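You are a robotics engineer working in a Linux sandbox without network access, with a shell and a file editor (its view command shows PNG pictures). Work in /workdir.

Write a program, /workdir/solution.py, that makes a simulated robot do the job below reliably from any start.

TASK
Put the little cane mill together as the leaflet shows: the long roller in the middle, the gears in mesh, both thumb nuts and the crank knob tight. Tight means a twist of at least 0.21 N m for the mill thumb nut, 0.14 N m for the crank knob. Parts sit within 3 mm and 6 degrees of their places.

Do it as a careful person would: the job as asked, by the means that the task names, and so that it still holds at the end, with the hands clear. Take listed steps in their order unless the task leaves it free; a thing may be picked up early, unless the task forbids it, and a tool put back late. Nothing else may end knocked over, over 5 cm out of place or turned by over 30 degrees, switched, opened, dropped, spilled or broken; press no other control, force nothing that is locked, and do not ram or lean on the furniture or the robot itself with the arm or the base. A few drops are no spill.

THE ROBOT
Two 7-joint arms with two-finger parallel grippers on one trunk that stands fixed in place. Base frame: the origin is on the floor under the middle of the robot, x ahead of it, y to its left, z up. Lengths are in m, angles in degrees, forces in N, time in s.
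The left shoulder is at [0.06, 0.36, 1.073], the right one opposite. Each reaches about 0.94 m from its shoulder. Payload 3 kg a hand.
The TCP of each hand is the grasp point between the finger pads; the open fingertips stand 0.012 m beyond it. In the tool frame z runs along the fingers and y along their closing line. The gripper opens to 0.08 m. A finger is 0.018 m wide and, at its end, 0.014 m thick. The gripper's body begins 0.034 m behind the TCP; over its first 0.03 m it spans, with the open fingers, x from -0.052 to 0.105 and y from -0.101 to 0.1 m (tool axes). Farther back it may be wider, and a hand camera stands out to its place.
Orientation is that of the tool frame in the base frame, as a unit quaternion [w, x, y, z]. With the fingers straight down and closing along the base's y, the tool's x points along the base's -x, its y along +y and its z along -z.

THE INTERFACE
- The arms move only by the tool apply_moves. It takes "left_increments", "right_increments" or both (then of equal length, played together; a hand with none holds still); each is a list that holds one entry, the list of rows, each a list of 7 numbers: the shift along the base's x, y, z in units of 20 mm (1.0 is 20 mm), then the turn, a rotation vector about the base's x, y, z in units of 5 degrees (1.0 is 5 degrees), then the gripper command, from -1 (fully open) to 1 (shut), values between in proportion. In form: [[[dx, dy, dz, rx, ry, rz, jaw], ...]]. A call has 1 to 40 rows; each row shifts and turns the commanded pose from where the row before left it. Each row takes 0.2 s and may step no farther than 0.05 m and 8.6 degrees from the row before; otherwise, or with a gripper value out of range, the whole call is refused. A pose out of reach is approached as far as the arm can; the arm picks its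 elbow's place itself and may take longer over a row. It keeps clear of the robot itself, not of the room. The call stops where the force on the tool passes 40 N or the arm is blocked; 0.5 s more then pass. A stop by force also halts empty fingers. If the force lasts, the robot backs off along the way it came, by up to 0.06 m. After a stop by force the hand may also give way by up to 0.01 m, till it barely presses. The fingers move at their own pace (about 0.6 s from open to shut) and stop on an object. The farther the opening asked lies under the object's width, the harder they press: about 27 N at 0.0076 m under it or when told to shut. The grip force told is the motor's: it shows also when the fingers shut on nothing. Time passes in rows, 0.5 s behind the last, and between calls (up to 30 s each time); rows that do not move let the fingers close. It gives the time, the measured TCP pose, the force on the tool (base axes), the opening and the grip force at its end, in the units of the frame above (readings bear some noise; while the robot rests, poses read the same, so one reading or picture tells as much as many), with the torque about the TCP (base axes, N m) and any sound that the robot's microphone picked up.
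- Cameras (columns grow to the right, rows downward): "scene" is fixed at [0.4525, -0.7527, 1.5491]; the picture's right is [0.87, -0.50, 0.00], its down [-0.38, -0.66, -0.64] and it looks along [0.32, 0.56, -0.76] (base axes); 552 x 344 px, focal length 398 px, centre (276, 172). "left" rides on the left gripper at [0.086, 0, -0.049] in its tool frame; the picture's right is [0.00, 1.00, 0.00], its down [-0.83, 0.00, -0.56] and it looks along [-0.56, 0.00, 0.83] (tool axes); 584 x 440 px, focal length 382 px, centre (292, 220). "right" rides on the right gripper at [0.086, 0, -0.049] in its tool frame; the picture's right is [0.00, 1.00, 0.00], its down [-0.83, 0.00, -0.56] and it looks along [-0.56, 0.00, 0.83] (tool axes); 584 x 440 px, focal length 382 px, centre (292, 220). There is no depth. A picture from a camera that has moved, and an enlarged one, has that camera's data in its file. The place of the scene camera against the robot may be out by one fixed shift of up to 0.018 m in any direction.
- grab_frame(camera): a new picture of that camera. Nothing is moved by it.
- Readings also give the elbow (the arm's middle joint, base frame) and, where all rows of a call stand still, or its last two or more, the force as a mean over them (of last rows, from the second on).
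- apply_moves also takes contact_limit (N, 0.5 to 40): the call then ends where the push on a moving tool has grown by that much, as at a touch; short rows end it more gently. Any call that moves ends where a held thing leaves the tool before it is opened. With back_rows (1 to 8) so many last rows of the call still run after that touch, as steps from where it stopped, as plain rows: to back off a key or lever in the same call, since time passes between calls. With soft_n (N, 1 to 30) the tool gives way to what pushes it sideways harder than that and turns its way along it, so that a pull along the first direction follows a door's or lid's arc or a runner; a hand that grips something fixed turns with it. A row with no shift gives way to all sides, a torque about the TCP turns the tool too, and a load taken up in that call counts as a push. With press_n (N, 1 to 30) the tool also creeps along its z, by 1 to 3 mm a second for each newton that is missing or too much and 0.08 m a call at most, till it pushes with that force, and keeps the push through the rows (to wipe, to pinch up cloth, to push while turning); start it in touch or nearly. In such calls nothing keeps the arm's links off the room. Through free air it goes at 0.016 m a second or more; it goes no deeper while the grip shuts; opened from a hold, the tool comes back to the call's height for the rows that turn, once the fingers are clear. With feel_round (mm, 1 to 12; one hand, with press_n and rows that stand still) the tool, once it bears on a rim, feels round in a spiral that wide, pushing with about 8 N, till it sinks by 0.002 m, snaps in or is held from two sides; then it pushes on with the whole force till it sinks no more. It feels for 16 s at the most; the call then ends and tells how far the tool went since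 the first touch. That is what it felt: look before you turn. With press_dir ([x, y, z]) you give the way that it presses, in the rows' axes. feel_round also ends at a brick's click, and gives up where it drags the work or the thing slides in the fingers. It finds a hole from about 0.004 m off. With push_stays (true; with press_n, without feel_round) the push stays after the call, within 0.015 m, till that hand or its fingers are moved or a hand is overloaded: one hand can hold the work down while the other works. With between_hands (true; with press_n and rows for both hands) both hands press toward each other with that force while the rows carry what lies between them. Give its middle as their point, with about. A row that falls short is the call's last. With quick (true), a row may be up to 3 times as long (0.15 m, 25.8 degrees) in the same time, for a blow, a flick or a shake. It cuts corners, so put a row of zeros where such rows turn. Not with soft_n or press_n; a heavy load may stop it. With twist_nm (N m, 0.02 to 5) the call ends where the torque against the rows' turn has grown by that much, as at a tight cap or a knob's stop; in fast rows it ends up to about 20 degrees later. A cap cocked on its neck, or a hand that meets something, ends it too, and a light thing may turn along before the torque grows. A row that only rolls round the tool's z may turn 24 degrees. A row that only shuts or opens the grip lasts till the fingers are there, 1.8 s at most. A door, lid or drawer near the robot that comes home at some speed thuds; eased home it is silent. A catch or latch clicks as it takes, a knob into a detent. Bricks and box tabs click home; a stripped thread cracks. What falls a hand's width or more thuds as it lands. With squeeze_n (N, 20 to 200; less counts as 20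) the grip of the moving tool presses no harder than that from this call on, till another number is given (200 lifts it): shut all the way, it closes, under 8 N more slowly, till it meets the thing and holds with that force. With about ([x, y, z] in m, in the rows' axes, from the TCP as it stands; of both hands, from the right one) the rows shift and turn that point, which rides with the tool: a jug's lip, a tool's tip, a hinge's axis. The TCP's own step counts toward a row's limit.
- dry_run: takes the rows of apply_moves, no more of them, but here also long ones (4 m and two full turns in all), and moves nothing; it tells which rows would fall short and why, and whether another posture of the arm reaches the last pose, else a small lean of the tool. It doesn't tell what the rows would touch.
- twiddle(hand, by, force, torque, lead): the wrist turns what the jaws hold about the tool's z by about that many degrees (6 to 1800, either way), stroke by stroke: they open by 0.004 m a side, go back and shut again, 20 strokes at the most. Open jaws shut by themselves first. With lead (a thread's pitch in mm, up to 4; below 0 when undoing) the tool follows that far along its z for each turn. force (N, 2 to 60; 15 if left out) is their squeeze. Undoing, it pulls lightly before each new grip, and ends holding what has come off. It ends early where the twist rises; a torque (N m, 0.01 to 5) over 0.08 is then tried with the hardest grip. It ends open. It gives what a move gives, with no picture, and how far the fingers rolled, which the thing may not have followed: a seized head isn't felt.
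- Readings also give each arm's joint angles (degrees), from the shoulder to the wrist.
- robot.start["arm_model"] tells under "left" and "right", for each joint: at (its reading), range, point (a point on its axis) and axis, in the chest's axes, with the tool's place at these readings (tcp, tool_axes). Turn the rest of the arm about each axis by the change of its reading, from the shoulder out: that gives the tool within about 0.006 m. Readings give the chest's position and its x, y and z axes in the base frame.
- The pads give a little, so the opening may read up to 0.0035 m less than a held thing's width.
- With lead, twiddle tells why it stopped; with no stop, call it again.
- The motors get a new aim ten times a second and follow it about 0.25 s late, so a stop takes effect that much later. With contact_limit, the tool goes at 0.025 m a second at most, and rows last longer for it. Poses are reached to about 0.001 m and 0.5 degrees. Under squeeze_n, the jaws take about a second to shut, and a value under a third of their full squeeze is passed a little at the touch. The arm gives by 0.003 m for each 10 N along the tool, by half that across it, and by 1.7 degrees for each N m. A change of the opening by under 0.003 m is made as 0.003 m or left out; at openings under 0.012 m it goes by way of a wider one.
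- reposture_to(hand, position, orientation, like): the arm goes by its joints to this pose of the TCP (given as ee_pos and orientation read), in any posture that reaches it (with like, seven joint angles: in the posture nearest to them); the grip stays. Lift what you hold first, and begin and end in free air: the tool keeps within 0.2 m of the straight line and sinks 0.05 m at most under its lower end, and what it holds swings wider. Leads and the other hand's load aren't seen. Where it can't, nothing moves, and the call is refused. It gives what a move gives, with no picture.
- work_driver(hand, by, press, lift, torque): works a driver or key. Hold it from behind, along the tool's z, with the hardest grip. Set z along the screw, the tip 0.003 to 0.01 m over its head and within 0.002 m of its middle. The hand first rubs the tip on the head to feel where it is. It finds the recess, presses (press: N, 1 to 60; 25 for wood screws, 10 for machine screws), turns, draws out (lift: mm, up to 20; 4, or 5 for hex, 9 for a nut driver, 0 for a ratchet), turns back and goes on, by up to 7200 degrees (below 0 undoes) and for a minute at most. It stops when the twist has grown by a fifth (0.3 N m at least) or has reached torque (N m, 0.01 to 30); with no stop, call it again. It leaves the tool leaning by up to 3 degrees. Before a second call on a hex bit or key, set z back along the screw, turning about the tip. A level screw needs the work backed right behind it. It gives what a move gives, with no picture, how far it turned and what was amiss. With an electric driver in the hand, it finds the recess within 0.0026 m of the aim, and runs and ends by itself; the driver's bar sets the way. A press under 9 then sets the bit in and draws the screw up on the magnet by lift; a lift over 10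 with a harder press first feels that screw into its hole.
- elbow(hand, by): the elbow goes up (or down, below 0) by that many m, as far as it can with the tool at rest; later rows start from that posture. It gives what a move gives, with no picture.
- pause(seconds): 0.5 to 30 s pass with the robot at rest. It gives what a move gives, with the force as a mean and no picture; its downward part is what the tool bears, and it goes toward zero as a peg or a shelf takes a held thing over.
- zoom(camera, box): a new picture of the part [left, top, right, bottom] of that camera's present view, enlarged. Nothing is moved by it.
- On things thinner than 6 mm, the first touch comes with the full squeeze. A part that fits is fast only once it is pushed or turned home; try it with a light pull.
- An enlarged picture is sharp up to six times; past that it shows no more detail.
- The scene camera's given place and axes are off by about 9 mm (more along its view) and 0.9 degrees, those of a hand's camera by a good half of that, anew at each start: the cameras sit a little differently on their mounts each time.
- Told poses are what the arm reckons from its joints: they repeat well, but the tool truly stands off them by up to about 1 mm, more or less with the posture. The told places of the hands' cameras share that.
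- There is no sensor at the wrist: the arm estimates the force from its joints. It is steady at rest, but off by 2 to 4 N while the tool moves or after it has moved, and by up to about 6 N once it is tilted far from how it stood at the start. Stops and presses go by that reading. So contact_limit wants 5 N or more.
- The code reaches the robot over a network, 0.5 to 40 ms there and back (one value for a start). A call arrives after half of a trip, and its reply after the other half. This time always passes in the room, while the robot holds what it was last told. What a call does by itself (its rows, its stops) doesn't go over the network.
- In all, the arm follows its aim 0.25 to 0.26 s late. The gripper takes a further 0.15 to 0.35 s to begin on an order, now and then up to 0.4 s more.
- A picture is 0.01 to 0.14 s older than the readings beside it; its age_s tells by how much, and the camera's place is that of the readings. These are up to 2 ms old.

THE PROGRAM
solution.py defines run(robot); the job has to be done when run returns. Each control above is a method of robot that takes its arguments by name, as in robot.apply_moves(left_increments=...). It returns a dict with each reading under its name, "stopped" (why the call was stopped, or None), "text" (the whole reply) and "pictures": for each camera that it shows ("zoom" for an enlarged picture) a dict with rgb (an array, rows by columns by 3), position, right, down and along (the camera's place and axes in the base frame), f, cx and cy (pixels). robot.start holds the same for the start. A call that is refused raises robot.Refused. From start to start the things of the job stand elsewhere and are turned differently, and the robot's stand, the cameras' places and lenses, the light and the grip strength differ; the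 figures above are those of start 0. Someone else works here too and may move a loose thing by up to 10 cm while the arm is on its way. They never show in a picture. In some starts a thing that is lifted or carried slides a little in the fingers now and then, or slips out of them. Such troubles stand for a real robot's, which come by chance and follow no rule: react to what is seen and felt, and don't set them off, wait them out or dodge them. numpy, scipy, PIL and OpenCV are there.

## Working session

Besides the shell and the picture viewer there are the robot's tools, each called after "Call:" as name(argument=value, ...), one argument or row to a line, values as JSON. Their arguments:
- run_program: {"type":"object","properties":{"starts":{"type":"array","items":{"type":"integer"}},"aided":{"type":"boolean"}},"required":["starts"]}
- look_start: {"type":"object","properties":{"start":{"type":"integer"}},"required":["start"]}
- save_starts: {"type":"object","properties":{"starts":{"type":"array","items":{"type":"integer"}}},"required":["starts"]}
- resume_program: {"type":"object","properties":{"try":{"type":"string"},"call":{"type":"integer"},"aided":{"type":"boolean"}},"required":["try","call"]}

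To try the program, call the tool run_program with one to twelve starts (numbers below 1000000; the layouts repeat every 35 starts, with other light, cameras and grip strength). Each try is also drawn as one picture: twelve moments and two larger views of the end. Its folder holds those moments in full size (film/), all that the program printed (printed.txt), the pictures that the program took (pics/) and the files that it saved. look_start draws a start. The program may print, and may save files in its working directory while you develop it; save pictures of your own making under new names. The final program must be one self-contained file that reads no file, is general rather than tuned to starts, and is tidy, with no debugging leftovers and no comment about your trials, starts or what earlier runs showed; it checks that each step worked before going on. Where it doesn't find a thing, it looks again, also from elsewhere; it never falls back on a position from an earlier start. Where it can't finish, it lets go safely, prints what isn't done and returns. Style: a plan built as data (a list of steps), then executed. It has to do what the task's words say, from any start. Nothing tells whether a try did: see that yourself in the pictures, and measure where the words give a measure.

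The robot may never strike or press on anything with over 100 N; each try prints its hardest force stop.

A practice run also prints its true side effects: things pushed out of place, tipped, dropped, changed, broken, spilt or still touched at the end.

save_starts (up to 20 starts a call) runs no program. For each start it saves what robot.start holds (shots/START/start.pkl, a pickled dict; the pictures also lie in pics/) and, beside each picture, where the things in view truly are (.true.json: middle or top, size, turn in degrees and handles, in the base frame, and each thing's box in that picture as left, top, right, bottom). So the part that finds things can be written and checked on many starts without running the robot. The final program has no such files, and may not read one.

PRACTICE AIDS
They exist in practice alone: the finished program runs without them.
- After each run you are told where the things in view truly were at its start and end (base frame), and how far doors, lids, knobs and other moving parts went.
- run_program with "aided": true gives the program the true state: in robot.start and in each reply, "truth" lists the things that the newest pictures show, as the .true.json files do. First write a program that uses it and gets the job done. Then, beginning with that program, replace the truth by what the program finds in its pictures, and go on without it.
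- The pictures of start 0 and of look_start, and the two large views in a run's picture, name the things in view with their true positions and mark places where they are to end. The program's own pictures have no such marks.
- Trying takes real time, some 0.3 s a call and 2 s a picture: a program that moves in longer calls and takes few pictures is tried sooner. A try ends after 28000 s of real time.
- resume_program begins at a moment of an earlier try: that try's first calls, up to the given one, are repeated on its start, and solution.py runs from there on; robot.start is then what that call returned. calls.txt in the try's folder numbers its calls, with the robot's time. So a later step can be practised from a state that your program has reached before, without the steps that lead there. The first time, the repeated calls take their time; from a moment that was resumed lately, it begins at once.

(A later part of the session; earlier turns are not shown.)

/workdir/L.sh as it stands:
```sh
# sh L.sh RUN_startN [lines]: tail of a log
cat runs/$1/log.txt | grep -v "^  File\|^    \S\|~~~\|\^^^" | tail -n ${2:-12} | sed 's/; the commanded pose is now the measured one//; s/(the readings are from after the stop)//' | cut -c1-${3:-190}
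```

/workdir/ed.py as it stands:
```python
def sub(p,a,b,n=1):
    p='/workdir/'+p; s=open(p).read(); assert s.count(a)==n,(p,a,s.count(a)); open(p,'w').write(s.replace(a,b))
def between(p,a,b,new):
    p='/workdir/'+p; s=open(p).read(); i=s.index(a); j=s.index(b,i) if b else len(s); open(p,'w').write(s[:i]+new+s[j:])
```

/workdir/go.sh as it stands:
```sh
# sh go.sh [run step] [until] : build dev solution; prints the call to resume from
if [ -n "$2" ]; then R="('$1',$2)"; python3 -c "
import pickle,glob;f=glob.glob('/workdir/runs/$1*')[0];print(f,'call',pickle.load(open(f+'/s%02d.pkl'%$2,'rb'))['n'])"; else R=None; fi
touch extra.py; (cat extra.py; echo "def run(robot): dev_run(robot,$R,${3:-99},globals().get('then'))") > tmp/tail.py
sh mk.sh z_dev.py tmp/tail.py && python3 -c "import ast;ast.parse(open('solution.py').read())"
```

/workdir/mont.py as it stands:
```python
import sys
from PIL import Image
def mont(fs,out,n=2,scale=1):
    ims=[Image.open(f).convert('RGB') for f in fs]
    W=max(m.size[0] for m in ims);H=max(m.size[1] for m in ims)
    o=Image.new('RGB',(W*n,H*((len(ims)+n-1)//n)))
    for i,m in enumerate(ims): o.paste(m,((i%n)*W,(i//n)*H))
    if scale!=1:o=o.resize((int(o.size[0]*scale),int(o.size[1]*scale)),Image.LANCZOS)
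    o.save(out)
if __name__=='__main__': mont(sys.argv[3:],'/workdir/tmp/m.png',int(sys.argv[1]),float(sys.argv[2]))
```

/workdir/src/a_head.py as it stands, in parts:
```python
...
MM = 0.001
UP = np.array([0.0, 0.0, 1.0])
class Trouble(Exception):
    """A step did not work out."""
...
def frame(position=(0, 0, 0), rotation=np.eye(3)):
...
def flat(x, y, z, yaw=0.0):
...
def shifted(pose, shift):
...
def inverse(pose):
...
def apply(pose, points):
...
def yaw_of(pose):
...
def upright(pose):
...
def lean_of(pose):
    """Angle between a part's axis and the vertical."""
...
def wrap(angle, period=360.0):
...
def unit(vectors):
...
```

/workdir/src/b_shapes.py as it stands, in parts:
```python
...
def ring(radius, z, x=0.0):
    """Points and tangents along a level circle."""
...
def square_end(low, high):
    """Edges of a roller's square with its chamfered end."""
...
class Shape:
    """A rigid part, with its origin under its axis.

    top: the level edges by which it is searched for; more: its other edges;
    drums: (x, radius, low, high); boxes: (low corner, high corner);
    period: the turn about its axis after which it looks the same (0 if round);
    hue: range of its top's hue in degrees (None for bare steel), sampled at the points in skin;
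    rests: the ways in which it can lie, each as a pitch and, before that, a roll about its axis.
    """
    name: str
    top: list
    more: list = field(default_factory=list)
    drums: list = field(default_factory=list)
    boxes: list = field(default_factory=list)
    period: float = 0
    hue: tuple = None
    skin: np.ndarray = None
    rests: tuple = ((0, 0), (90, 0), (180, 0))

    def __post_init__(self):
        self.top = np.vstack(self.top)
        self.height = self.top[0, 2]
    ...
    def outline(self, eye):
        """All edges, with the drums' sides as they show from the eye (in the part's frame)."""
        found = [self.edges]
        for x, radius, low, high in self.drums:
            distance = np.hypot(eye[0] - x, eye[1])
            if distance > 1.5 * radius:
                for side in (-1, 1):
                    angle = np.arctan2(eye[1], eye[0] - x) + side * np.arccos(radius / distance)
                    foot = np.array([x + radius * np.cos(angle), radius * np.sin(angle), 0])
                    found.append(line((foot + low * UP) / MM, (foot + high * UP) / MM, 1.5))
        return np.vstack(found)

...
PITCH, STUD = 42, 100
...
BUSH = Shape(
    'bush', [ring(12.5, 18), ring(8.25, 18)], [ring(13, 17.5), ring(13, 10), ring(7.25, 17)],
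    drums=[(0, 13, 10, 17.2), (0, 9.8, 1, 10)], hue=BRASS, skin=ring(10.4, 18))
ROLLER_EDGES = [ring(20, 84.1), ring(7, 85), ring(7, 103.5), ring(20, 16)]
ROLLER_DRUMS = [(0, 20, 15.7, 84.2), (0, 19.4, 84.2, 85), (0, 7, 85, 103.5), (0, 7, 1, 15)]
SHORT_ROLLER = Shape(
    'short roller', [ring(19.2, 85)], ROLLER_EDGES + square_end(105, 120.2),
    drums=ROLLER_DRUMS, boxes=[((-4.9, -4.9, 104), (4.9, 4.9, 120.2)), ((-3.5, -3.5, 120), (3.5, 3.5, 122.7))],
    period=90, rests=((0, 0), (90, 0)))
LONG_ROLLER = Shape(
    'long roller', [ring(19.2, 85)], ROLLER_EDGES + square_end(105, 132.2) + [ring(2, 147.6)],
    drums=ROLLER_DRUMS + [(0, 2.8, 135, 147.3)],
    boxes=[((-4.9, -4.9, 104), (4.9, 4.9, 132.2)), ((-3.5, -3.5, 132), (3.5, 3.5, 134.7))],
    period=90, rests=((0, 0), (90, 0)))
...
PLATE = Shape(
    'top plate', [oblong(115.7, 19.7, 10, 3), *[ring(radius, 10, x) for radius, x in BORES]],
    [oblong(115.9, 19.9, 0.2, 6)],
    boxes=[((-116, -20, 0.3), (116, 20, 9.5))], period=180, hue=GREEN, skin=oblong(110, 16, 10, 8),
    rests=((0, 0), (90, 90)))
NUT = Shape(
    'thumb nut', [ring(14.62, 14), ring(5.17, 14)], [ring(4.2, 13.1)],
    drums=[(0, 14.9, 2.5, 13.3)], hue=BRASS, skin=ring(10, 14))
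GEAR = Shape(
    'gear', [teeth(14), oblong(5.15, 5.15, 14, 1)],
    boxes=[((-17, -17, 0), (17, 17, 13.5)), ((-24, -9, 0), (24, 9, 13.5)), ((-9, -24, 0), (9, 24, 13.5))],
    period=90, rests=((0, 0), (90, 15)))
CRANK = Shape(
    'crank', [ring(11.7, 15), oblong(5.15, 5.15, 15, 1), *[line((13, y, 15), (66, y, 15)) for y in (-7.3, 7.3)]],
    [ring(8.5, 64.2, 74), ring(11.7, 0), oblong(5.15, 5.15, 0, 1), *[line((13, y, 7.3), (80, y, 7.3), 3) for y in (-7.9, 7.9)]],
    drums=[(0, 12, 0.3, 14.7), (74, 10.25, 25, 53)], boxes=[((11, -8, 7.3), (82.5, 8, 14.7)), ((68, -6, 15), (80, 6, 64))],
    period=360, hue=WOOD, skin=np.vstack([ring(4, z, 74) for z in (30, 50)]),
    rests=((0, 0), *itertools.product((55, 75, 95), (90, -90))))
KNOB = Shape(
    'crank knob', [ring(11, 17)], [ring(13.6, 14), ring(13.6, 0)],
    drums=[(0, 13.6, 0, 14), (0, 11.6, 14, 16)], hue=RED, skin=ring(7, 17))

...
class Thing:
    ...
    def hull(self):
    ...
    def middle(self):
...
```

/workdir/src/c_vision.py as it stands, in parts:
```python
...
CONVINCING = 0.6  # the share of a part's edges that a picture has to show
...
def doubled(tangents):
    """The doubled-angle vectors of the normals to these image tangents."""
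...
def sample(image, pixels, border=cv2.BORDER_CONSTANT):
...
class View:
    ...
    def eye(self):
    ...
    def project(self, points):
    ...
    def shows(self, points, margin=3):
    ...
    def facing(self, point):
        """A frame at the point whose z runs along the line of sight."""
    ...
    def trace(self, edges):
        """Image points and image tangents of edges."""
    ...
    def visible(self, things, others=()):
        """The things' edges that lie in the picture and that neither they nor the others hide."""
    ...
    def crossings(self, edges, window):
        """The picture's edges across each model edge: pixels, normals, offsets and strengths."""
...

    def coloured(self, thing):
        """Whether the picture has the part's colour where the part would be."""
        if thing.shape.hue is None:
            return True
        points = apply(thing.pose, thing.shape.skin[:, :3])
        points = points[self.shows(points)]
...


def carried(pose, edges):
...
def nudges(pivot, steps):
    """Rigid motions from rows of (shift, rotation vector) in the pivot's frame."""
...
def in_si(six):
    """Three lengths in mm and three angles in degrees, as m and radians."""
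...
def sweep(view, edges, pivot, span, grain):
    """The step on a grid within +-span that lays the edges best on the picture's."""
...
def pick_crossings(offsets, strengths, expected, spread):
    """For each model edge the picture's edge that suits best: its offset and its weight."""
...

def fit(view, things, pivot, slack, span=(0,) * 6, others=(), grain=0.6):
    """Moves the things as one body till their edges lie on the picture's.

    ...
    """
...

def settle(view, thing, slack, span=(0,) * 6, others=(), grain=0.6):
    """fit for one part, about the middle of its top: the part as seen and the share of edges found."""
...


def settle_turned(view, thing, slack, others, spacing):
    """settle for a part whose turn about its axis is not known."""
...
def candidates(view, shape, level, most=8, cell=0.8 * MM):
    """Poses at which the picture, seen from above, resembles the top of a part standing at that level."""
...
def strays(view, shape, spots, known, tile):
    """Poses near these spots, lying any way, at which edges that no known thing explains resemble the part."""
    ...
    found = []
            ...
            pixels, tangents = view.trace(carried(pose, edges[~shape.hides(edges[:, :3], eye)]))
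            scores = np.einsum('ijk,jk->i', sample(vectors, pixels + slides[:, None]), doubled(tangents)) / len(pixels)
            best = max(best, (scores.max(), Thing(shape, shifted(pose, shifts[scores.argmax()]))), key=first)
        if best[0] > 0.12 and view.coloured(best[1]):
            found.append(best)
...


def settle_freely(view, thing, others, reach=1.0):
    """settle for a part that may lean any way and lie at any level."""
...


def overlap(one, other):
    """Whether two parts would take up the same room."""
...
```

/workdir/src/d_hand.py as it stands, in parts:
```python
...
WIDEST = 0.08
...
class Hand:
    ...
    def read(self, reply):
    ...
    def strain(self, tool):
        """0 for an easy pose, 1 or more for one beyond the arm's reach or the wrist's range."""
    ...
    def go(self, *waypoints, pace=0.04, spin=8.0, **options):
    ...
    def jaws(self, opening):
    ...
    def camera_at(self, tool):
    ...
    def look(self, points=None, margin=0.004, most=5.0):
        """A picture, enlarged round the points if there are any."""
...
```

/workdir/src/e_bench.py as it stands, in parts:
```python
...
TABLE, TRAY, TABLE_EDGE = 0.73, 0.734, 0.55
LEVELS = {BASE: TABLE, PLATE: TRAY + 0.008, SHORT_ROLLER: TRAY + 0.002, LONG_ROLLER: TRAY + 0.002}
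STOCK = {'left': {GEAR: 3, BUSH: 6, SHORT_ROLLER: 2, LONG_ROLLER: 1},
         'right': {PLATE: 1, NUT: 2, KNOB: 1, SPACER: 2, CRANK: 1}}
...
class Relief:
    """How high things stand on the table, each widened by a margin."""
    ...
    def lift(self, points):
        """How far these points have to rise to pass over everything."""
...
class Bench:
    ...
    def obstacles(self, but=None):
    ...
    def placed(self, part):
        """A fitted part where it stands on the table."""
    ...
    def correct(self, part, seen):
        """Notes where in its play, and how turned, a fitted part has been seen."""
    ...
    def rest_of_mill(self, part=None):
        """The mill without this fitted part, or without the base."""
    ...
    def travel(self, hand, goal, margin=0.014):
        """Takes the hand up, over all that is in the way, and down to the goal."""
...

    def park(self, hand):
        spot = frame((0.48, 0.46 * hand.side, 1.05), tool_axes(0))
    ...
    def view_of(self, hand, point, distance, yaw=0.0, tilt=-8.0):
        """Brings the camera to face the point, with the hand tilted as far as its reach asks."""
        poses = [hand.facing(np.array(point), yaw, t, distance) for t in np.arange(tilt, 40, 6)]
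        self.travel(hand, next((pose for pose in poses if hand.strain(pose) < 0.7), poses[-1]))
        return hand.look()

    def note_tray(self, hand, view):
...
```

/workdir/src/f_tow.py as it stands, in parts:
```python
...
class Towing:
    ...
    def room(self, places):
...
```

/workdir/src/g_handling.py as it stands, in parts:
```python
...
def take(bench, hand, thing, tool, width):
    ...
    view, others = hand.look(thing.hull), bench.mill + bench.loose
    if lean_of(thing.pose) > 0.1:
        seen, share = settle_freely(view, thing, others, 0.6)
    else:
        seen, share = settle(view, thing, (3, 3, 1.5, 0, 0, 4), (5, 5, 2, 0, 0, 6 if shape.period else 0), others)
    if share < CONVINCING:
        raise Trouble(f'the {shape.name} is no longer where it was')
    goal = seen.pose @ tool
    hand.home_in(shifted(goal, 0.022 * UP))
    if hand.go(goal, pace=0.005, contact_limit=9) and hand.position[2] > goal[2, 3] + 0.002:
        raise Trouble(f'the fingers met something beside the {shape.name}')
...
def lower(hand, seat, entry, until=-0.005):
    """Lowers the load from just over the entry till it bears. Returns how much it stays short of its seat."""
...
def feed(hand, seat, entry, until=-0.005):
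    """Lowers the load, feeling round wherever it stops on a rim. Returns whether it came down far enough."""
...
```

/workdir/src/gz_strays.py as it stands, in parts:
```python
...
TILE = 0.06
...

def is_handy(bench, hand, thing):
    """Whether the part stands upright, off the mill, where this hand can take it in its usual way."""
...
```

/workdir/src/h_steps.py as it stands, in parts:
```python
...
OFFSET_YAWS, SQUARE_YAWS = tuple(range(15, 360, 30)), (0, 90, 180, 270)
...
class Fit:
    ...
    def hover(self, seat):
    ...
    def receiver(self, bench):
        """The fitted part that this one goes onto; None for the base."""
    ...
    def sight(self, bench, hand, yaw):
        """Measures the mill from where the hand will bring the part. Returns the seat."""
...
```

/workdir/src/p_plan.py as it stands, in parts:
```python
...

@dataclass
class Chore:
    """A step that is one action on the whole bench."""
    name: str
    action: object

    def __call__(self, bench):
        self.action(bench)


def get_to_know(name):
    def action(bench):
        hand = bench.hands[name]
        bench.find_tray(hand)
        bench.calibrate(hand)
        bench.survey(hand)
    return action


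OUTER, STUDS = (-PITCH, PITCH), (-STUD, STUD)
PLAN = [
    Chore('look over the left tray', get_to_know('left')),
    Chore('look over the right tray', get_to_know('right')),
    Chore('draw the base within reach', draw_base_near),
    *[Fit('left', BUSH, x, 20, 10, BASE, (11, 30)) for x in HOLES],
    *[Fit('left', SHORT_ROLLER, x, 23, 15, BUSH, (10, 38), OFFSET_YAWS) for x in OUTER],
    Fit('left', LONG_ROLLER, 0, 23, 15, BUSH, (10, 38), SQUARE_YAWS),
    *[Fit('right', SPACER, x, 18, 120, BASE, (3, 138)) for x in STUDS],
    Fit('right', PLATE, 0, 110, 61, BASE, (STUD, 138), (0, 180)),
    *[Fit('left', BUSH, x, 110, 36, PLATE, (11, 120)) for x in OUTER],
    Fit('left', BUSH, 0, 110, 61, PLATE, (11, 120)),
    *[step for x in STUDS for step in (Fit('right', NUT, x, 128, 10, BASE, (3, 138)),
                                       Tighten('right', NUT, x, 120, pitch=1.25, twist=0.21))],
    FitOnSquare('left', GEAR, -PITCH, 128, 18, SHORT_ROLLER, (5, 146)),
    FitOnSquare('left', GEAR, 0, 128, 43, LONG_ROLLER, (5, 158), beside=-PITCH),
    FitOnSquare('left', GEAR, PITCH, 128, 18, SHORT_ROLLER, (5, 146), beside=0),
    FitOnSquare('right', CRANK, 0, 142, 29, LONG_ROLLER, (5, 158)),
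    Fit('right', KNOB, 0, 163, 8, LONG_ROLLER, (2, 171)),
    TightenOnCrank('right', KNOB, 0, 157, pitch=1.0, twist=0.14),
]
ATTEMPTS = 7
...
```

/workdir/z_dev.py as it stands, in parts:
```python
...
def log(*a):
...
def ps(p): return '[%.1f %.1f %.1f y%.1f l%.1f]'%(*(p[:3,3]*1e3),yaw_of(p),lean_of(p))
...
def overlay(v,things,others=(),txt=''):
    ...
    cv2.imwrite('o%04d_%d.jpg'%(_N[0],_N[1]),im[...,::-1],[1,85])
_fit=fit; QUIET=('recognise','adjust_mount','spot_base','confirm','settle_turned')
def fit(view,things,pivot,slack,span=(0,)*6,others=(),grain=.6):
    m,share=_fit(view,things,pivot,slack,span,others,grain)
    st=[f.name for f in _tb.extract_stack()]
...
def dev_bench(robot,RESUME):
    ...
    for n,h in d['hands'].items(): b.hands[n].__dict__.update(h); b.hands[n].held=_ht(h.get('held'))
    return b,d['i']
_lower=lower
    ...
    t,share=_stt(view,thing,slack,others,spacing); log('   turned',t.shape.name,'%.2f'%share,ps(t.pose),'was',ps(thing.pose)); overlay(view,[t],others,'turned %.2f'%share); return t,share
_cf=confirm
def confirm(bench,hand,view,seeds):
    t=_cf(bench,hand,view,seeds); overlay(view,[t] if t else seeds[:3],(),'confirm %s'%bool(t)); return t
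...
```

```bash
cd /workdir && sh L.sh 040_start5 24 300; R=runs/040_start5; ls $R/x_*; python3 mont.py 3 0.9 $R/x_*.jpg
```

```text
 836 1548.2    fit refit base 0.61 d [-0.7 -0.4 -0.8] [-0.   0.3 -0.3] [671.3 -125.4 728.7 y56.1 l0.3]
 837 1548.2    turned long roller 0.96 [671.8 -124.9 751.2 y-33.2 l0.0] was [671.8 -124.5 751.6 y-33.8 l0.0]
 838 1548.2    fit sight_closely gear 1.00 d [-1.2 -0.3  1.1] [ 0.  -0.  -0.3] [649.1 -158.4 857.8 y-137.6 l0.0]
 841 1554.6    fit take gear 1.00 d [ 0.5 -0.1  0.8] [-0.  0.  0.] [650.0 234.5 734.1 y-0.1 l0.0]
 846 1560.5    grip w 46.8 F 22 [650.1 234.1 751.9 y15 t10]
 851 1568.3    fit gauge gear 0.99 d [ 0.2 -0.3 -0.1] [-0.1  0.1  0.1] [670.9 -125.4 908.9 y-123.1 l0.7]
 851 1568.3    fit gauge gear 0.99 d [ 0.2 -0.3 -0.1] [-0.1  0.1  0.1] [670.9 -125.4 908.9 y-123.1 l0.7]
 851 1568.3    in hand [0.5 0.  3.9] w 46.8
 855 1574.2    lower short 17.9 dxy [0.3 0.2] dF [-0.4 -1.8  1. ] [672.1 -124.5 892.5 y-108 t10]
 856 1574.2 a [672.1 -124.5 892.5 y-108 t10] [-0.5 -2.1 -0.7] [('mill gear', [0.672, -0.124, 0.882], 147.0, 0), ('long mill ro', [0.672, -0.124, 0.826], -123.0, 0), ('mill gear', [0.65, -0.158, 0.865], -137.0, 0)]
 858 1575.8 0 [672.2 -124.3 892.0 y-111 t10] aim 891.6 [0.9 0.2 0.4] [-0.06 -0.02  0.03]
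 859 1576.8 1 [672.4 -124.3 891.3 y-111 t10] aim 890.6 [0.9 0.3 0.4] [-0.06 -0.01  0.03]
 860 1577.7 2 [672.2 -124.2 890.1 y-111 t10] aim 889.6 [1.  0.5 0.4] [-0.07 -0.01  0.03]
 861 1578.6 3 [672.2 -124.2 889.6 y-111 t10] aim 888.6 [ 1.5 -0.1  1.5] [-0.07  0.04  0.04]
 862 1579.5 4 [672.5 -124.3 889.6 y-111 t10] aim 887.6 [1.4 0.2 4. ] [-0.11  0.08  0.05]
 863 1580.4 5 [672.5 -124.0 888.9 y-111 t10] aim 886.6 [1.6 0.6 4.5] [-0.15  0.09  0.04]
 864 1581.3 6 [672.6 -123.8 888.4 y-111 t10] aim 885.6 [1.2 0.6 5.3] [-0.12  0.12  0.02]
 865 1582.2 7 [672.8 -124.0 888.2 y-111 t10] aim 884.6 [0.9 0.8 6.5] [-0.11  0.12  0.01]
 866 1582.2 b [672.8 -124.0 888.2 y-111 t10] [0.9 0.8 6.5] [('mill gear', [0.673, -0.124, 0.878], 144.0, 3), ('long mill ro', [0.673, -0.124, 0.826], -124.0, 0), ('mill gear', [0.65, -0.158, 0.865], -138.0, 2)]
 873 1590.6 c [672.7 -124.1 888.8 y-111 t10] [0.2 0.  0. ] [('mill gear', [0.673, -0.124, 0.865], 144.0, 0), ('long mill ro', [0.673, -0.124, 0.826], -126.0, 0), ('mill gear', [0.649, -0.158, 0.865], -138.0, 0)]
 875 1591.8 d [672.8 -124.3 928.6 y-111 t10] [ 1.2 -1.3 -0.1] [('mill gear', [0.673, -0.124, 0.865], 144.0, 0), ('long mill ro', [0.673, -0.124, 0.826], -126.0, 0), ('mill gear', [0.649, -0.158, 0.865], -138.0, 0)]
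 875 1591.8 Traceback (most recent call last):
KeyError

runs/040_start5/x_a.jpg
runs/040_start5/x_b.jpg
runs/040_start5/x_c.jpg
runs/040_start5/x_d.jpg
runs/040_start5/x_side0.jpg
runs/040_start5/x_side60.jpg
```

View /workdir/tmp/m.png

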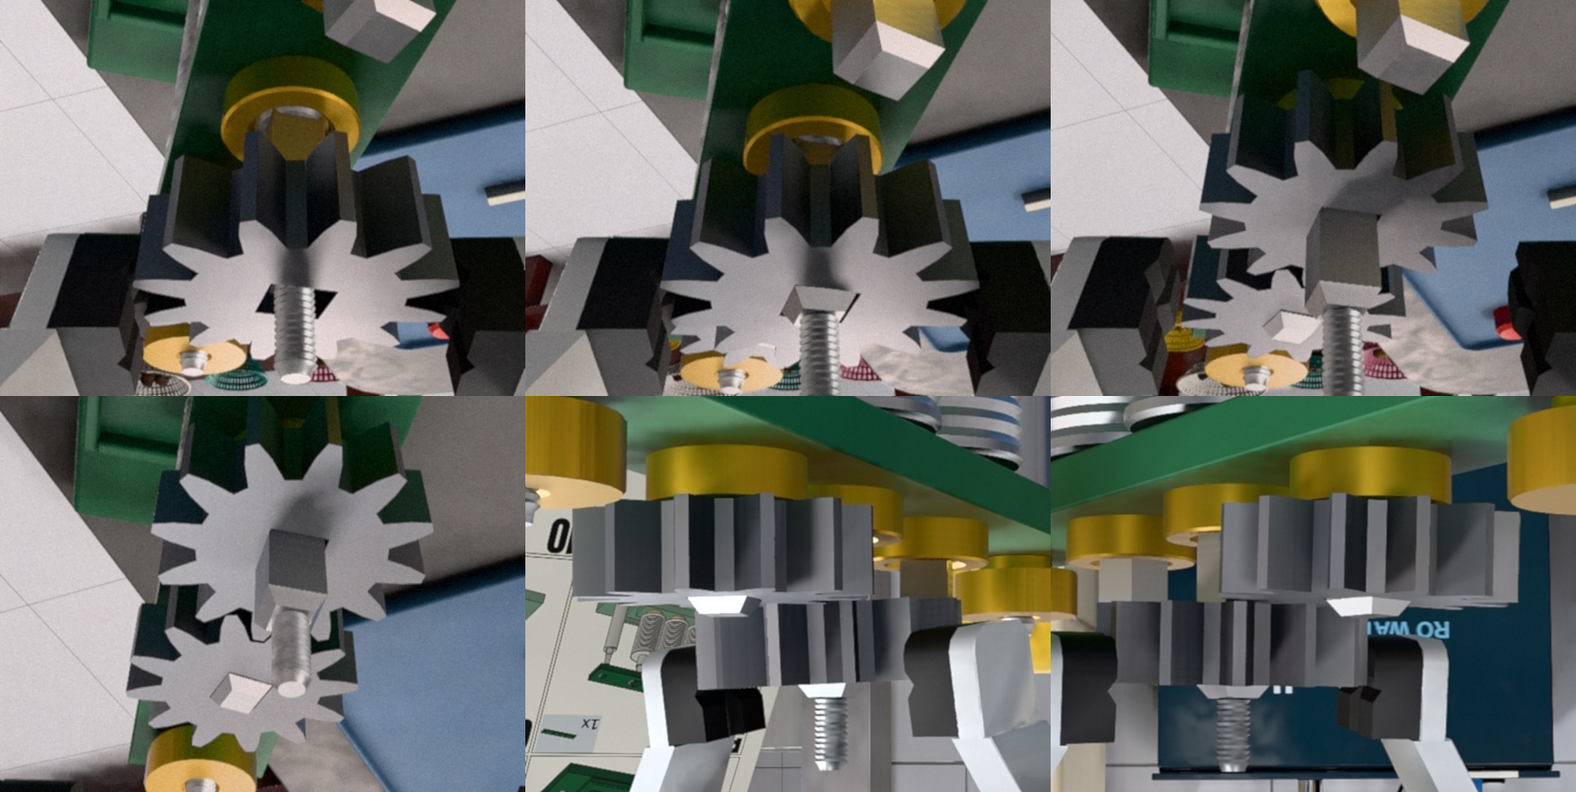

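```bash
cd /workdir && : > extra.py && python3 - <<'E'
from ed import *
p='src/h_steps.py'
s=open(p).read()
a=s.index("@dataclass\nclass FitOnSquare"); b=s.index("@dataclass\nclass Tighten:")
s=s[:a]+'''@dataclass
class FitOnSquare(Fit):
    """The part goes onto a roller's square as that stands."""

    def choices(self, bench):
        return yaw_of(self.receiver(bench).pose) + np.array(SQUARE_YAWS)

    def sight_closely(self, bench, hand, yaw):
        part, seat = self.receiver(bench), self.seat(bench, yaw)
        roller = bench.placed(part)
        view = hand.look(roller.hull[roller.hull[:, 2] > seat[2, 3] - 0.005])
        seen, share = settle_turned(view, roller, (1, 1, 0.5, 0, 0, 10), bench.rest_of_mill(part), 15)
        if share < CONVINCING:
            raise Trouble("the roller's square is not to be seen")
        bench.correct(part, seen)
        return flat(*seen.pose[:2, 3], seat[2, 3], yaw_of(seat) + wrap(yaw_of(seen.pose) - yaw_of(seat), 90))


@dataclass
class FitInMesh(FitOnSquare):
    """A gear is drawn away from its neighbour's place (x, mm), as far as the roller's play goes, and turned into mesh."""
    neighbour: float = 0

    def partners(self, bench):
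        return [part for part in bench.fitted if part.shape is GEAR and abs(part.pose[0, 3] / MM - self.neighbour) < 10]

    def sight_closely(self, bench, hand, yaw):
        for part in self.partners(bench):
            gear = bench.placed(part)
            seen, share = settle(hand.look(gear.hull), gear, (1, 1, 0.5, 0, 0, 5), (1.5, 1.5, 0, 0, 0, 15),
                                 bench.rest_of_mill(part), 0.4)
            if share > CONVINCING:
                bench.correct(part, seen)
        return super().sight_closely(bench, hand, yaw)

    def meshing(self, bench, seat):
        """The pose near the seat in which the teeth have most room."""
        miss = 0.0
        for part in self.partners(bench):
            other = bench.placed(part).pose
            bearing = np.degrees(np.arctan2(*(seat - other)[1::-1, 3]))
            miss = wrap(2 * bearing + 15 - yaw_of(other) - yaw_of(seat), 30)
        return shifted(seat, 1.4 * MM * np.sign(self.x - self.neighbour) * bench.base[:3, 0]) @ flat(0, 0, 0, miss)

    def insert(self, bench, hand, seat):
        if not feed(hand, seat, self.entry * MM, GEAR.height - 0.001):
            return False
        for extra in (0, 2, -2, 4, -4):
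            wanted = self.meshing(bench, seat) @ flat(0, 0, GEAR.height + 0.001, extra) @ inverse(hand.held.pose)
            hand.go(frame((*hand.aim[:2, 3], wanted[2, 3]), hand.aim[:3, :3]), wanted, pace=0.004, spin=3)
            if abs(lower(hand, seat, GEAR.height + 0.001)) < 0.0035:
                bench.correct(self.receiver(bench), hand.load)
                return True
        raise Trouble('the gear does not go into mesh')


'''+s[b:]
open(p,'w').write(s)
p='src/p_plan.py'
s=open(p).read()
a=s.index("    FitOnSquare('left', GEAR, -PITCH"); b=s.index("    FitOnSquare('right', CRANK")
s=s[:a]+'''    FitInMesh('left', GEAR, -PITCH, 128, 18, SHORT_ROLLER, (5, 145), neighbour=0),
    FitInMesh('left', GEAR, 0, 128, 43, LONG_ROLLER, (5, 157), neighbour=-PITCH),
    FitInMesh('left', GEAR, PITCH, 128, 18, SHORT_ROLLER, (5, 145), neighbour=0),
'''+s[b:]
s=s.replace("x, 23, 15, BUSH","x, 22.2, 16, BUSH").replace("0, 23, 15, BUSH","0, 22.2, 16, BUSH")
open(p,'w').write(s)
E
grep -h -A12 "STEP [678] " runs/031*/log.txt | grep "lower\|check" | cut -c14-100 | head -24; grep -h -A12 "STEP 1[234] " runs/031*/log.txt | grep "lower" | cut -c14-60 | head -8
```

```text
  lower short -0.8 dxy [-0.6 -0.3] dF [-0.1  0.   8.8] [634.6 -161.5 872.6 y-51 t12]
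  fit check short roller 0.93 d [-0.8 -1.3 -1.5] [ 0.1 -0.5 -0.3] [634.4 -162.3 752.8 y
  lower short -1.4 dxy [-0.1 -0.6] dF [-1.6  0.4  6.5] [684.7 -94.1 874.1 y-51 t18]
  fit check short roller 0.88 d [ 0.3 -0.7 -1.3] [ 0.1 -0.5  0.3] [684.5 -94.4 753.1 y-
  lower short -0.2 dxy [-0.7 -0. ] dF [1.1 1.1 2.7] [660.8 -127.3 877.9 y-35 t24]
  fit check long roller 0.88 d [ 0.5 -0.2 -1.3] [-0.3 -0.9  0.4] [661.6 -128.1 752.9 y-
  lower short -0.8 dxy [ 0.6 -0.4] dF [-0.4 -0.4  6.8] [647.2 -146.8 873.1 y-25 t18]
  fit check short roller 0.88 d [ 1.  -0.1 -1.2] [ 0.1 -0.6 -0.1] [647.8 -147.0 752.6 y
  lower short 0.7 dxy [ 0.  -0.4] dF [2.3 0.9 4. ] [738.4 -12.3 872.0 y-16 t12]
  fit check short roller 0.94 d [-0.2 -0.8  0.6] [ 0.2 -0.3 -1. ] [738.1 -13.0 751.7 y-
  lower short -0.7 dxy [0.3 0.1] dF [-0.4  1.7  2.9] [717.1 23.4 875.2 y29 t18]
  fit check long roller 0.79 d [ 0.3 -0.5 -1.4] [ 0.3 -0.3 -1.8] [717.7 23.2 751.1 y28.
  lower short -0.4 dxy [0.5 0.2] dF [-1.1 -1.4  7.9] [634.6 -48.0 871.8 y-43 t12]
  fit check short roller 0.92 d [-0.3  0.2 -1.5] [ 0.1 -0.2  0.7] [634.0 -47.7 750.6 y-
  lower short -1.1 dxy [ 0.3 -0. ] dF [ 1.1 -1.   3.2] [716.8 -45.9 871.7 y-43 t18]
  fit check short roller 0.93 d [-0.1  0.1 -1.3] [ 0.1 -0.4  1.4] [717.3 -46.2 751.1 y-
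  lower short -0.9 dxy [-0.2 -0.3] dF [ 0.  -2.1  7.3] [674.7 -47.5 875.6 y-89 t24]
  fit check long roller 0.84 d [ 0.6  0.  -1.3] [ 0.2 -0.7 -0.2] [675.2 -48.4 751.0 y-8
  lower short -1.0 dxy [ 0.8 -0.4] dF [-3.3  0.6  7.3] [627.6 -39.3 873.2 y-38 t11]
  fit check short roller 0.93 d [ 0.7  0.4 -1.4] [-0.  -0.4  0.8] [628.5 -39.6 752.6 y-
  lower short -0.7 dxy [-0.5  0.3] dF [-1.2 -0.5  6.2] [710.5 -30.4 873.3 y-40 t12]
  fit check short roller 0.97 d [-0.4 -0.2 -1.1] [-0.  -0.4 -0. ] [711.0 -31.0 752.5 y-
  lower short -0.3 dxy [ 0.5 -0.3] dF [-0.2  1.3  4. ] [670.1 -36.1 876.5 y-86 t18]
  fit check long roller 0.81 d [ 0.8  0.7 -1.5] [ 0.  -0.5 -0.3] [670.4 -36.9 752.3 y-8
  lower short 0.2 dxy [-0.5 -0.6] dF [-0.9  0. 
  lower short 0.3 dxy [ 0.1 -0.2] dF [-2.4  2. 
  lower short 1.9 dxy [0.7 1.1] dF [0.7 1.1 0.4
  lower short 0.1 dxy [ 0.3 -0.5] dF [ 0.3 -0.4
  lower short 0.5 dxy [-0.4 -0.2] dF [0.  0.2 0
  lower short 10.7 dxy [0.7 0.1] dF [0.2 0.5 0.
  lower short 2.0 dxy [-0.4  0.2] dF [0.3 0.2 1
  lower short 1.0 dxy [-0.2  0.7] dF [ 0.  -0.1
```

```bash
cd /workdir && python3 - <<'E'
from ed import *
p='src/p_plan.py'
s=open(p).read().replace("22.2, 16, BUSH","22, 16, BUSH").replace("LONG_ROLLER, (5, 158))","LONG_ROLLER, (5, 157))").replace("KNOB, 0, 163, 8, LONG_ROLLER, (2, 171)","KNOB, 0, 162, 8, LONG_ROLLER, (2, 170)")
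s=s.replace("    Chore('draw the base within reach', draw_base_near),\n","    Chore('draw the base within reach', draw_base_near),\n    Chore('look for what has fallen over', find_the_fallen),\n")
open(p,'w').write(s)

p='src/b_shapes.py'
sub(p,"more: its other edges;\n","more: its other edges; under: those of its underside;\n")
sub(p,"    more: list = field(default_factory=list)\n","    more: list = field(default_factory=list)\n    under: list = field(default_factory=list)\n")
sub(p,"        found = [self.edges]\n","        found = [self.edges, *(self.under if eye[2] < self.middle[2] else [])]\n")
sub(p,"ring(13, 10), ring(7.25, 17)],\n","ring(13, 10), ring(7.25, 17)],\n    [ring(9.4, 0), ring(7.5, 0)],\n")
sub(p,"(0, 9.8, 1, 10)]","(0, 9.8, 0.3, 10)]")
sub(p,"ROLLER_DRUMS = [","ROLLER_UNDERSIDE = [ring(19.2, 15.4), ring(7, 15.4), ring(5.7, 0.3)]\nROLLER_DRUMS = [")
sub(p,"square_end(105, 120.2),\n","square_end(105, 120.2), ROLLER_UNDERSIDE,\n")
sub(p,"[ring(2, 147.6)],\n","[ring(2, 147.6)], ROLLER_UNDERSIDE,\n")
sub(p,"[ring(4.2, 13.1)],\n    drums=[(0, 14.9, 2.5, 13.3)]","[ring(4.2, 13.1)], [ring(14.62, 2.5), ring(9, 0), ring(4.7, 0)],\n    drums=[(0, 14.9, 3.2, 13.3), (0, 9, 0.1, 3.2)]")
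sub(p,"[ring(13.6, 14), ring(13.6, 0)],\n","[ring(13.6, 14), ring(13.6, 0)], [ring(3.3, 0)],\n")

p='src/c_vision.py'
sub(p,"    def coloured(self, thing):",'''    def bears_out(self, edges):
        """Which of these edges the picture has."""
        tolerance = max(1.1, 0.27 * MM * self.scale(edges[:, :3]))
        _, _, offsets, strengths = self.crossings(edges, 1.7 * tolerance)
        return ((np.abs(offsets) < tolerance) & (strengths > 0.28)).any(1)

    def evidence(self, thing, others):
        """The share of the part's edges that the picture has, and their number; edges that run alike count less."""
        edges = self.visible([thing], others)
        if len(edges) < max(15, 0.45 * len(self.visible([thing]))) or not self.coloured(thing):
            return 0.0, 0.0
        directions = doubled(self.trace(edges)[1])
        weights = 1 - directions @ directions.mean(0)
        return weights @ self.bears_out(edges) / max(weights.sum(), 0.35 * len(edges)), weights.sum()

    def coloured(self, thing):''')
s=open(p).read()
a=s.index("def fit(view"); b=s.index("def settle(view")
s=s[:a]+'''def fit(view, things, pivot, slack, span=(0,) * 6, others=(), grain=0.6, earlier=()):
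    """Moves the things as one body till their edges lie on the picture's, and on those of any earlier views.

    slack is how far the body may be expected to be off and span how far it is searched for, both as
    three shifts (mm) and three turns (degrees) in the pivot's frame. Returns the motion and the share
    of the edges that were found.
    """
    def edges_after(one, step):
        motion = nudges(pivot, step)[0]
        edges = one.visible([Thing(t.shape, motion @ t.pose) for t in things], others)
        return carried(inverse(motion), edges)

    def pixels_at(one, edges, steps):
        moves = nudges(pivot, steps)
        return one.project(edges[:, :3] @ moves[:, :3, :3].transpose(0, 2, 1) + moves[:, None, :3, 3])

    step, slack = np.zeros(6), np.maximum(in_si(slack), 1e-7)
    edges = edges_after(view, step)
    if any(span) and len(edges) >= 15:
        step = sweep(view, edges, pivot, in_si(span), grain * MM)
    for in_pixels, in_mm in ((1.5, 0.6), (1.0, 0.3), (0.7, 0.13)):
        probes = []
        for one in (*earlier, view):
            edges = edges_after(one, step)
            if len(edges) < 15:
                return np.eye(4), 0.0
            spread = max(in_pixels, in_mm * MM * one.scale(edges[:, :3]))
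            probes.append((one, edges, spread, one.crossings(carried(nudges(pivot, step)[0], edges), 3 * spread)))
        for _ in range(6):
            stiffness, pull = np.eye(6), -step / slack
            for one, edges, spread, (start, normals, offsets, strengths) in probes:
                places = ((pixels_at(one, edges, np.vstack([step, step + 1e-6 * np.eye(6)])) - start) * normals).sum(2)
                seen, weights = pick_crossings(offsets, strengths, places[0], spread)
                slopes = (places[1:] - places[0]).T / 1e-6 * slack
                weights = weights / spread ** 2 * min(1.0, 150 / len(edges))
                stiffness += slopes.T @ (slopes * weights[:, None])
                pull += slopes.T @ (weights * (seen - places[0]))
            step = step + slack * np.linalg.solve(stiffness, pull)
    motion = nudges(pivot, step)[0]
    return motion, float(view.bears_out(carried(motion, edges)).mean())


'''+s[b:]
a=s.index("def settle_freely("); b=s.index("def overlap(")
s=s[:a]+'''def settle_freely(view, thing, others, reach=1.0, earlier=()):
    """settle for a part that may lean any way and lie at any level; with earlier views, along the first one's line of sight."""
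    share = 0.0
    for scale in (reach, 0.3 * reach):
        pivot = (*earlier, view)[0].facing(thing.middle)
        angle = min(25.0, np.degrees(0.008 / np.linalg.norm(np.ptp(thing.shape.hull, axis=0)) * 2))
        span = scale * np.array([2.5, 2.5, 18, angle, angle, angle / 2])
        motion, share = fit(view, [thing], pivot, (3, 3, 8, 8, 8, 8), span, others, 0.7 * scale + 0.2, earlier)
        thing = Thing(thing.shape, motion @ thing.pose)
    return thing, share


'''+s[b:]
open(p,'w').write(s)
sub(p,'''            scores = np.einsum('ijk,jk->i', sample(vectors, pixels + slides[:, None]), doubled(tangents)) / len(pixels)
''','''            stencil = doubled(tangents) - doubled(tangents).mean(0)
            scores = np.einsum('ijk,jk->i', sample(vectors, pixels + slides[:, None]), stencil) / len(pixels)
''')
sub(p,"if best[0] > 0.12 and","if best[0] > 0.08 and")

p='src/gz_strays.py'
s=open(p).read()
a=s.index("def confirm("); b=s.index("def is_handy(")
s=s[:a]+'''def ranked(views, seeds, known, reach, least):
    """The seeds fitted to these views, the likeliest first, without those of which a view shows less than that share."""
    found = []
    for seed in seeds:
        thing = settle_freely(views[-1], seed, known, reach, views[:-1])[0]
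        eased = [settle(view, thing, (0.5, 0.5, 0.5, 0.7, 0.7, 0.7), others=known)[0] for view in views]
        shares, counts = np.transpose([view.evidence(one, known) for view, one in zip(views, eased)])
        if shares.min() > least and thing.hull[:, 2].min() > TABLE - 0.02 / len(views) ** 2 and not any(
                distance(thing, other) < 0.008 for other in known if other.shape is thing.shape):
            found.append(((shares - 0.55) @ np.sqrt(counts), thing))
    return [thing for _, thing in sorted(found, key=first, reverse=True)]


def second_view(bench, hand, thing, before, known):
    """An enlarged picture of the part from another side than before."""
    def worth(pose):
        camera = hand.camera_at(pose)
        change = np.linalg.norm(unit(camera.eye - thing.middle) - unit(before.eye - thing.middle))
        return len(camera.visible([thing], known)) * min(change, 0.6) * (1 - pose[2, 2] * 3) * (hand.strain(pose) < 0.8)

    poses = [hand.facing(thing.middle, yaw, tilt, 0.28) for yaw in range(-120, 121, 30) for tilt in (-20, -8, 8, 24)]
    bench.travel(hand, max(poses, key=worth))
    return hand.look(thing.hull, margin=0.015)


def confirm(bench, hand, view, seeds):
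    """The part that one of the seeds turns out to be when seen enlarged from two sides, or None."""
    known, leads = bench.mill + bench.loose, []
    seeds = [seed for seed in seeds if view.shows(seed.middle, 10)]
    rough = ranked([view], seeds[:12], known, 0.7, 0.7 * CONVINCING)
    for thing in rough:
        if len(leads) < 3 and all(distance(thing, lead) > 0.025 for lead, _, _ in leads):
            close = hand.look(thing.hull, margin=0.01)
            rivals = [seed for seed in seeds if distance(thing, seed) < 0.015][:5]
            leads.append((thing, close, ranked([close], [thing, *rivals], known, 1.0, 0.85 * CONVINCING)[:3]))
    for _, close, rivals in leads:
        if rivals:
            second = second_view(bench, hand, rivals[0], close, known)
            for thing in ranked([close, second], rivals, known, 0.7, CONVINCING)[:1]:
                return Thing(thing.shape, upright(thing.pose)) if lean_of(thing.pose) < 3.5 else thing
    return None


def search(bench, shape, hints=()):
    """Looks for a part that is not accounted for, first where it was last seen, then all over the table."""
    around = bench.last_seen[:2]
    grid = sorted(itertools.product((0.64, 0.86), np.arange(-0.7, 0.6, 0.21)), key=lambda spot: np.linalg.norm(around - spot))
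    stations = [(around + (ahead, 0), yaw) for ahead, yaw in ((0.02, 0), (0.06, 70), (0.06, -70))] + [(spot, 0) for spot in grid]
    floor = np.array(list(itertools.product(np.arange(TABLE_EDGE, 1.05, TILE), np.arange(-0.85, 0.8, TILE), [TRAY + 0.004])))
    decks = [part for part in bench.mill if part.shape is PLATE]
    spots = np.vstack([floor, *[apply(deck.pose, [x * MM, 0, 0.018]) for deck in decks for x in range(-120, 121, 60)]])
    for (x, y), yaw in stations:
        hand = min(bench.hands.values(), key=lambda one: abs(one.shoulder[1] - y) + (9 if one.held else 0))
        hand.jaws(WIDEST)
        view, known = bench.view_of(hand, (min(x, 0.9), y, TRAY), 0.33, yaw), bench.mill + bench.loose
        standing = [thing for thing, _ in candidates(view, shape, LEVELS.get(shape, TRAY), most=10)
                    if not any(overlap(thing, other) for other in known)]
        near = spots[view.shows(spots, -15) & (np.linalg.norm(spots - view.eye, axis=1) < 0.5)]
        seeds = standing[:2] + [Thing(shape, pose) for pose in hints] + strays(view, shape, near, known, TILE)
        thing = confirm(bench, hand, view, seeds)
        if thing:
            return thing
    return None


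def find_the_fallen(bench):
    """Searches for the parts that the survey did not find standing, so that the hands keep clear of them."""
    for name, stock in STOCK.items():
        for shape in filter(bench.misses, stock):
            bench.last_seen = bench.trays[name].mean(0)
            thing = search(bench, shape)
            bench.loose += [thing] if thing else []


'''+s[b:]
open(p,'w').write(s)
sub('src/c_vision.py',"def overlap(one, other):",'''def distance(one, other):
    return float(np.linalg.norm(one.middle - other.middle))


def overlap(one, other):''')
sub('src/g_handling.py','''    if lean_of(thing.pose) > 0.1:
        seen, share = settle_freely(view, thing, others, 0.6)
    else:
        seen, share = settle(view, thing, (3, 3, 1.5, 0, 0, 4), (5, 5, 2, 0, 0, 6 if shape.period else 0), others)
''','''    seen, share = settle(view, thing, (3, 3, 1.5, 0, 0, 4), (5, 5, 2, 0, 0, 6 if shape.period else 0), others)
    if share < 0.85:
        tipped, tipped_share = settle_freely(view, seen, others, 0.6)
        if tipped_share > max(share + 0.1, 0.7) and distance(seen, tipped) < 0.008:
            seen, share = tipped, tipped_share
''')
sub('z_dev.py',"grain=.6):\n    m,share=_fit(view,things,pivot,slack,span,others,grain)","grain=.6,earlier=()):\n    m,share=_fit(view,things,pivot,slack,span,others,grain,earlier)")
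E
grep -n "distance" src/*.py | grep -v "def distance\|distance(" | cut -c1-150
```

```text
src/a_head.py:83:    """Horizontal distance of two poses."""
src/b_shapes.py:79:            distance = np.hypot(eye[0] - x, eye[1])
src/b_shapes.py:80:            if distance > 1.5 * radius:
src/b_shapes.py:82:                    angle = np.arctan2(eye[1], eye[0] - x) + side * np.arccos(radius / distance)
src/c_vision.py:336:    return cKDTree(one.hull).query(other.hull, distance_upper_bound=0.004)[0].min() < 0.004 and \
src/d_hand.py:29:    """The least distance from the hand at this pose to the points; without a width, its fingers don't count."""
src/d_hand.py:34:    distance = np.linalg.norm(np.maximum(outside, 0), axis=2) + np.minimum(outside.max(2), 0)
src/d_hand.py:35:    return float(distance.min(initial=0.1))
src/d_hand.py:236:    def facing(self, point, yaw, tilt, distance):
src/d_hand.py:237:        """The tool pose that puts the point in the middle of the picture at that distance."""
src/d_hand.py:239:        return frame(point - axes @ apply(self.lens, distance * UP), axes)
src/e_bench.py:97:    def view_of(self, hand, point, distance, yaw=0.0, tilt=-8.0):
src/e_bench.py:99:        poses = [hand.facing(np.array(point), yaw, t, distance) for t in np.arange(tilt, 40, 6)]
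src/e_bench.py:152:    def tray_view(self, hand, ahead=0.0, aside=0.0, distance=0.38):
src/e_bench.py:154:        view = self.view_of(hand, (*middle, TRAY), distance)
src/e_bench.py:187:        swings = [hand.facing(middle, 0, tilt, distance) for tilt, distance in ((-8, 0.33), (20, 0.2), (-18, 0.2))]
src/f_tow.py:29:        self.free = (cv2.distanceTransform(1 - taken, cv2.DIST_L2, 5) - cv2.distanceTransform(taken, cv2.DIST_L2, 5)) * CELL
```

```bash
cd /workdir && python3 - <<'E'
from ed import *
import re
for p in ('src/c_vision.py','src/g_handling.py','src/gz_strays.py'):
    s=open(p).read(); s=re.sub(r'(?<![\w.])distance\(','separation(',s); open(p,'w').write(s)
sub('src/e_bench.py','''        self.travel(hand, next((pose for pose in poses if hand.strain(pose) < 0.7), poses[-1]))
        return hand.look()
''','''        self.hover(hand, next((pose for pose in poses if hand.strain(pose) < 0.7), poses[-1]))
        return hand.look()
''')
sub('src/e_bench.py','''    def park(self, hand):''','''    def hover(self, hand, goal):
        """Takes the hand to the goal, or as far above it as is needed to keep well clear of everything."""
        self.travel(hand, shifted(goal, max(0.0, Relief(self.obstacles(), 0.02).lift(apply(goal, hand.bulk))) * UP))

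    def park(self, hand):''')
sub('src/gz_strays.py',"    bench.travel(hand, max(poses, key=worth))","    bench.hover(hand, max(poses, key=worth))")
sub('z_dev.py',"    return b,d['i']","    return b,d['i']+(RESUME[0]<'041' and d['i']>2)")
sub('z_dev.py',"QUIET=('recognise',","QUIET=('ranked','recognise',")
sub('z_dev.py','''_cf=confirm''','''_rk=ranked
def ranked(views,seeds,known,reach,least):
    r=_rk(views,seeds,known,reach,least)
    if reach==1 or len(views)>1:
        log('   ranked',len(views),len(seeds),'->',[(ps(t.pose),'%.2f %.0f'%views[-1].evidence(t,known)) for t in r[:3]]); overlay(views[-1],r[:1] or seeds[:1],(),'ranked %d %d'%(len(views),len(r)))
    return r
_cf=confirm''')
E
sh go.sh 039_start5 20
```

```text
/workdir/runs/039_start5 call 831
```

Call:
resume_program(
  try="039_start5",
  call=831,
)

```text
start 5: the program ran to its end; ended at 2062 s after 251 calls; force stops 0; side effects: none; picture: runs/041_start5/film.png
truly, at the start (base frame, m): cane mill base middle [0.821, -0.142, 0.799], turned -93.0 degrees; mill bush middle [0.78, 0.235, 0.743], turned -90.0 degrees; mill bush middle [0.72, 0.235, 0.743], turned -90.0 degrees; short mill roller middle [0.86, 0.235, 0.797], turned -90.0 degrees; mill gear middle [0.65, 0.235, 0.741], turned -90.0 degrees; mill bush middle [0.807, 0.163, 0.743], turned 14.0 degrees; mill bush middle [0.727, 0.173, 0.743], turned 33.0 degrees; long mill roller middle [0.86, 0.065, 0.81], turned -90.0 degrees; mill gear middle [0.65, 0.15, 0.741], turned -90.0 degrees; mill bush middle [0.781, 0.086, 0.743], turned -55.0 degrees; mill bush middle [0.72, 0.065, 0.743], turned -90.0 degrees; short mill roller middle [0.86, 0.15, 0.797], turned -90.0 degrees; mill gear middle [0.65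, 0.065, 0.741], turned -90.0 degrees; mill spacer middle [0.878, -0.469, 0.78], turned -86.0 degrees; mill spacer middle [0.882, -0.529, 0.78], turned -86.0 degrees; mill top plate middle [0.749, -0.432, 0.747], turned -86.0 degrees
truly, at the end (base frame, m): cane mill base middle [0.666, -0.118, 0.799], turned -124.0 degrees; short mill roller middle [0.648, -0.158, 0.813], turned 56.0 degrees; mill gear middle [0.672, -0.123, 0.865], turned -60.0 degrees; mill bush middle [0.696, -0.089, 0.849], turned -17.0 degrees; long mill roller middle [0.672, -0.123, 0.827], turned 27.0 degrees; mill gear middle [0.696, -0.089, 0.865], turned 151.0 degrees; mill bush middle [0.673, -0.123, 0.849], turned -151.0 degrees; short mill roller middle [0.696, -0.089, 0.814], turned 56.0 degrees; mill gear middle [0.648, -0.158, 0.865], turned 61.0 degrees; mill spacer middle [0.616, -0.206, 0.794], turned -63.0 degrees; mill spacer middle [0.728, -0.04, 0.794], turned -48.0 degrees; mill top plate middle [0.672, -0.123, 0.845], turned 56.0 degrees; mill crank middle [0.653, -0.092, 0.904], turned 122.0 degrees; mill thumb nut middle [0.617, -0.206, 0.857], turned -100.0 degrees; mill thumb nut middle [0.728, -0.039, 0.857], turned -87.0 degrees; crank knob middle [0.672, -0.123, 0.895], turned -90.0 degrees
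```

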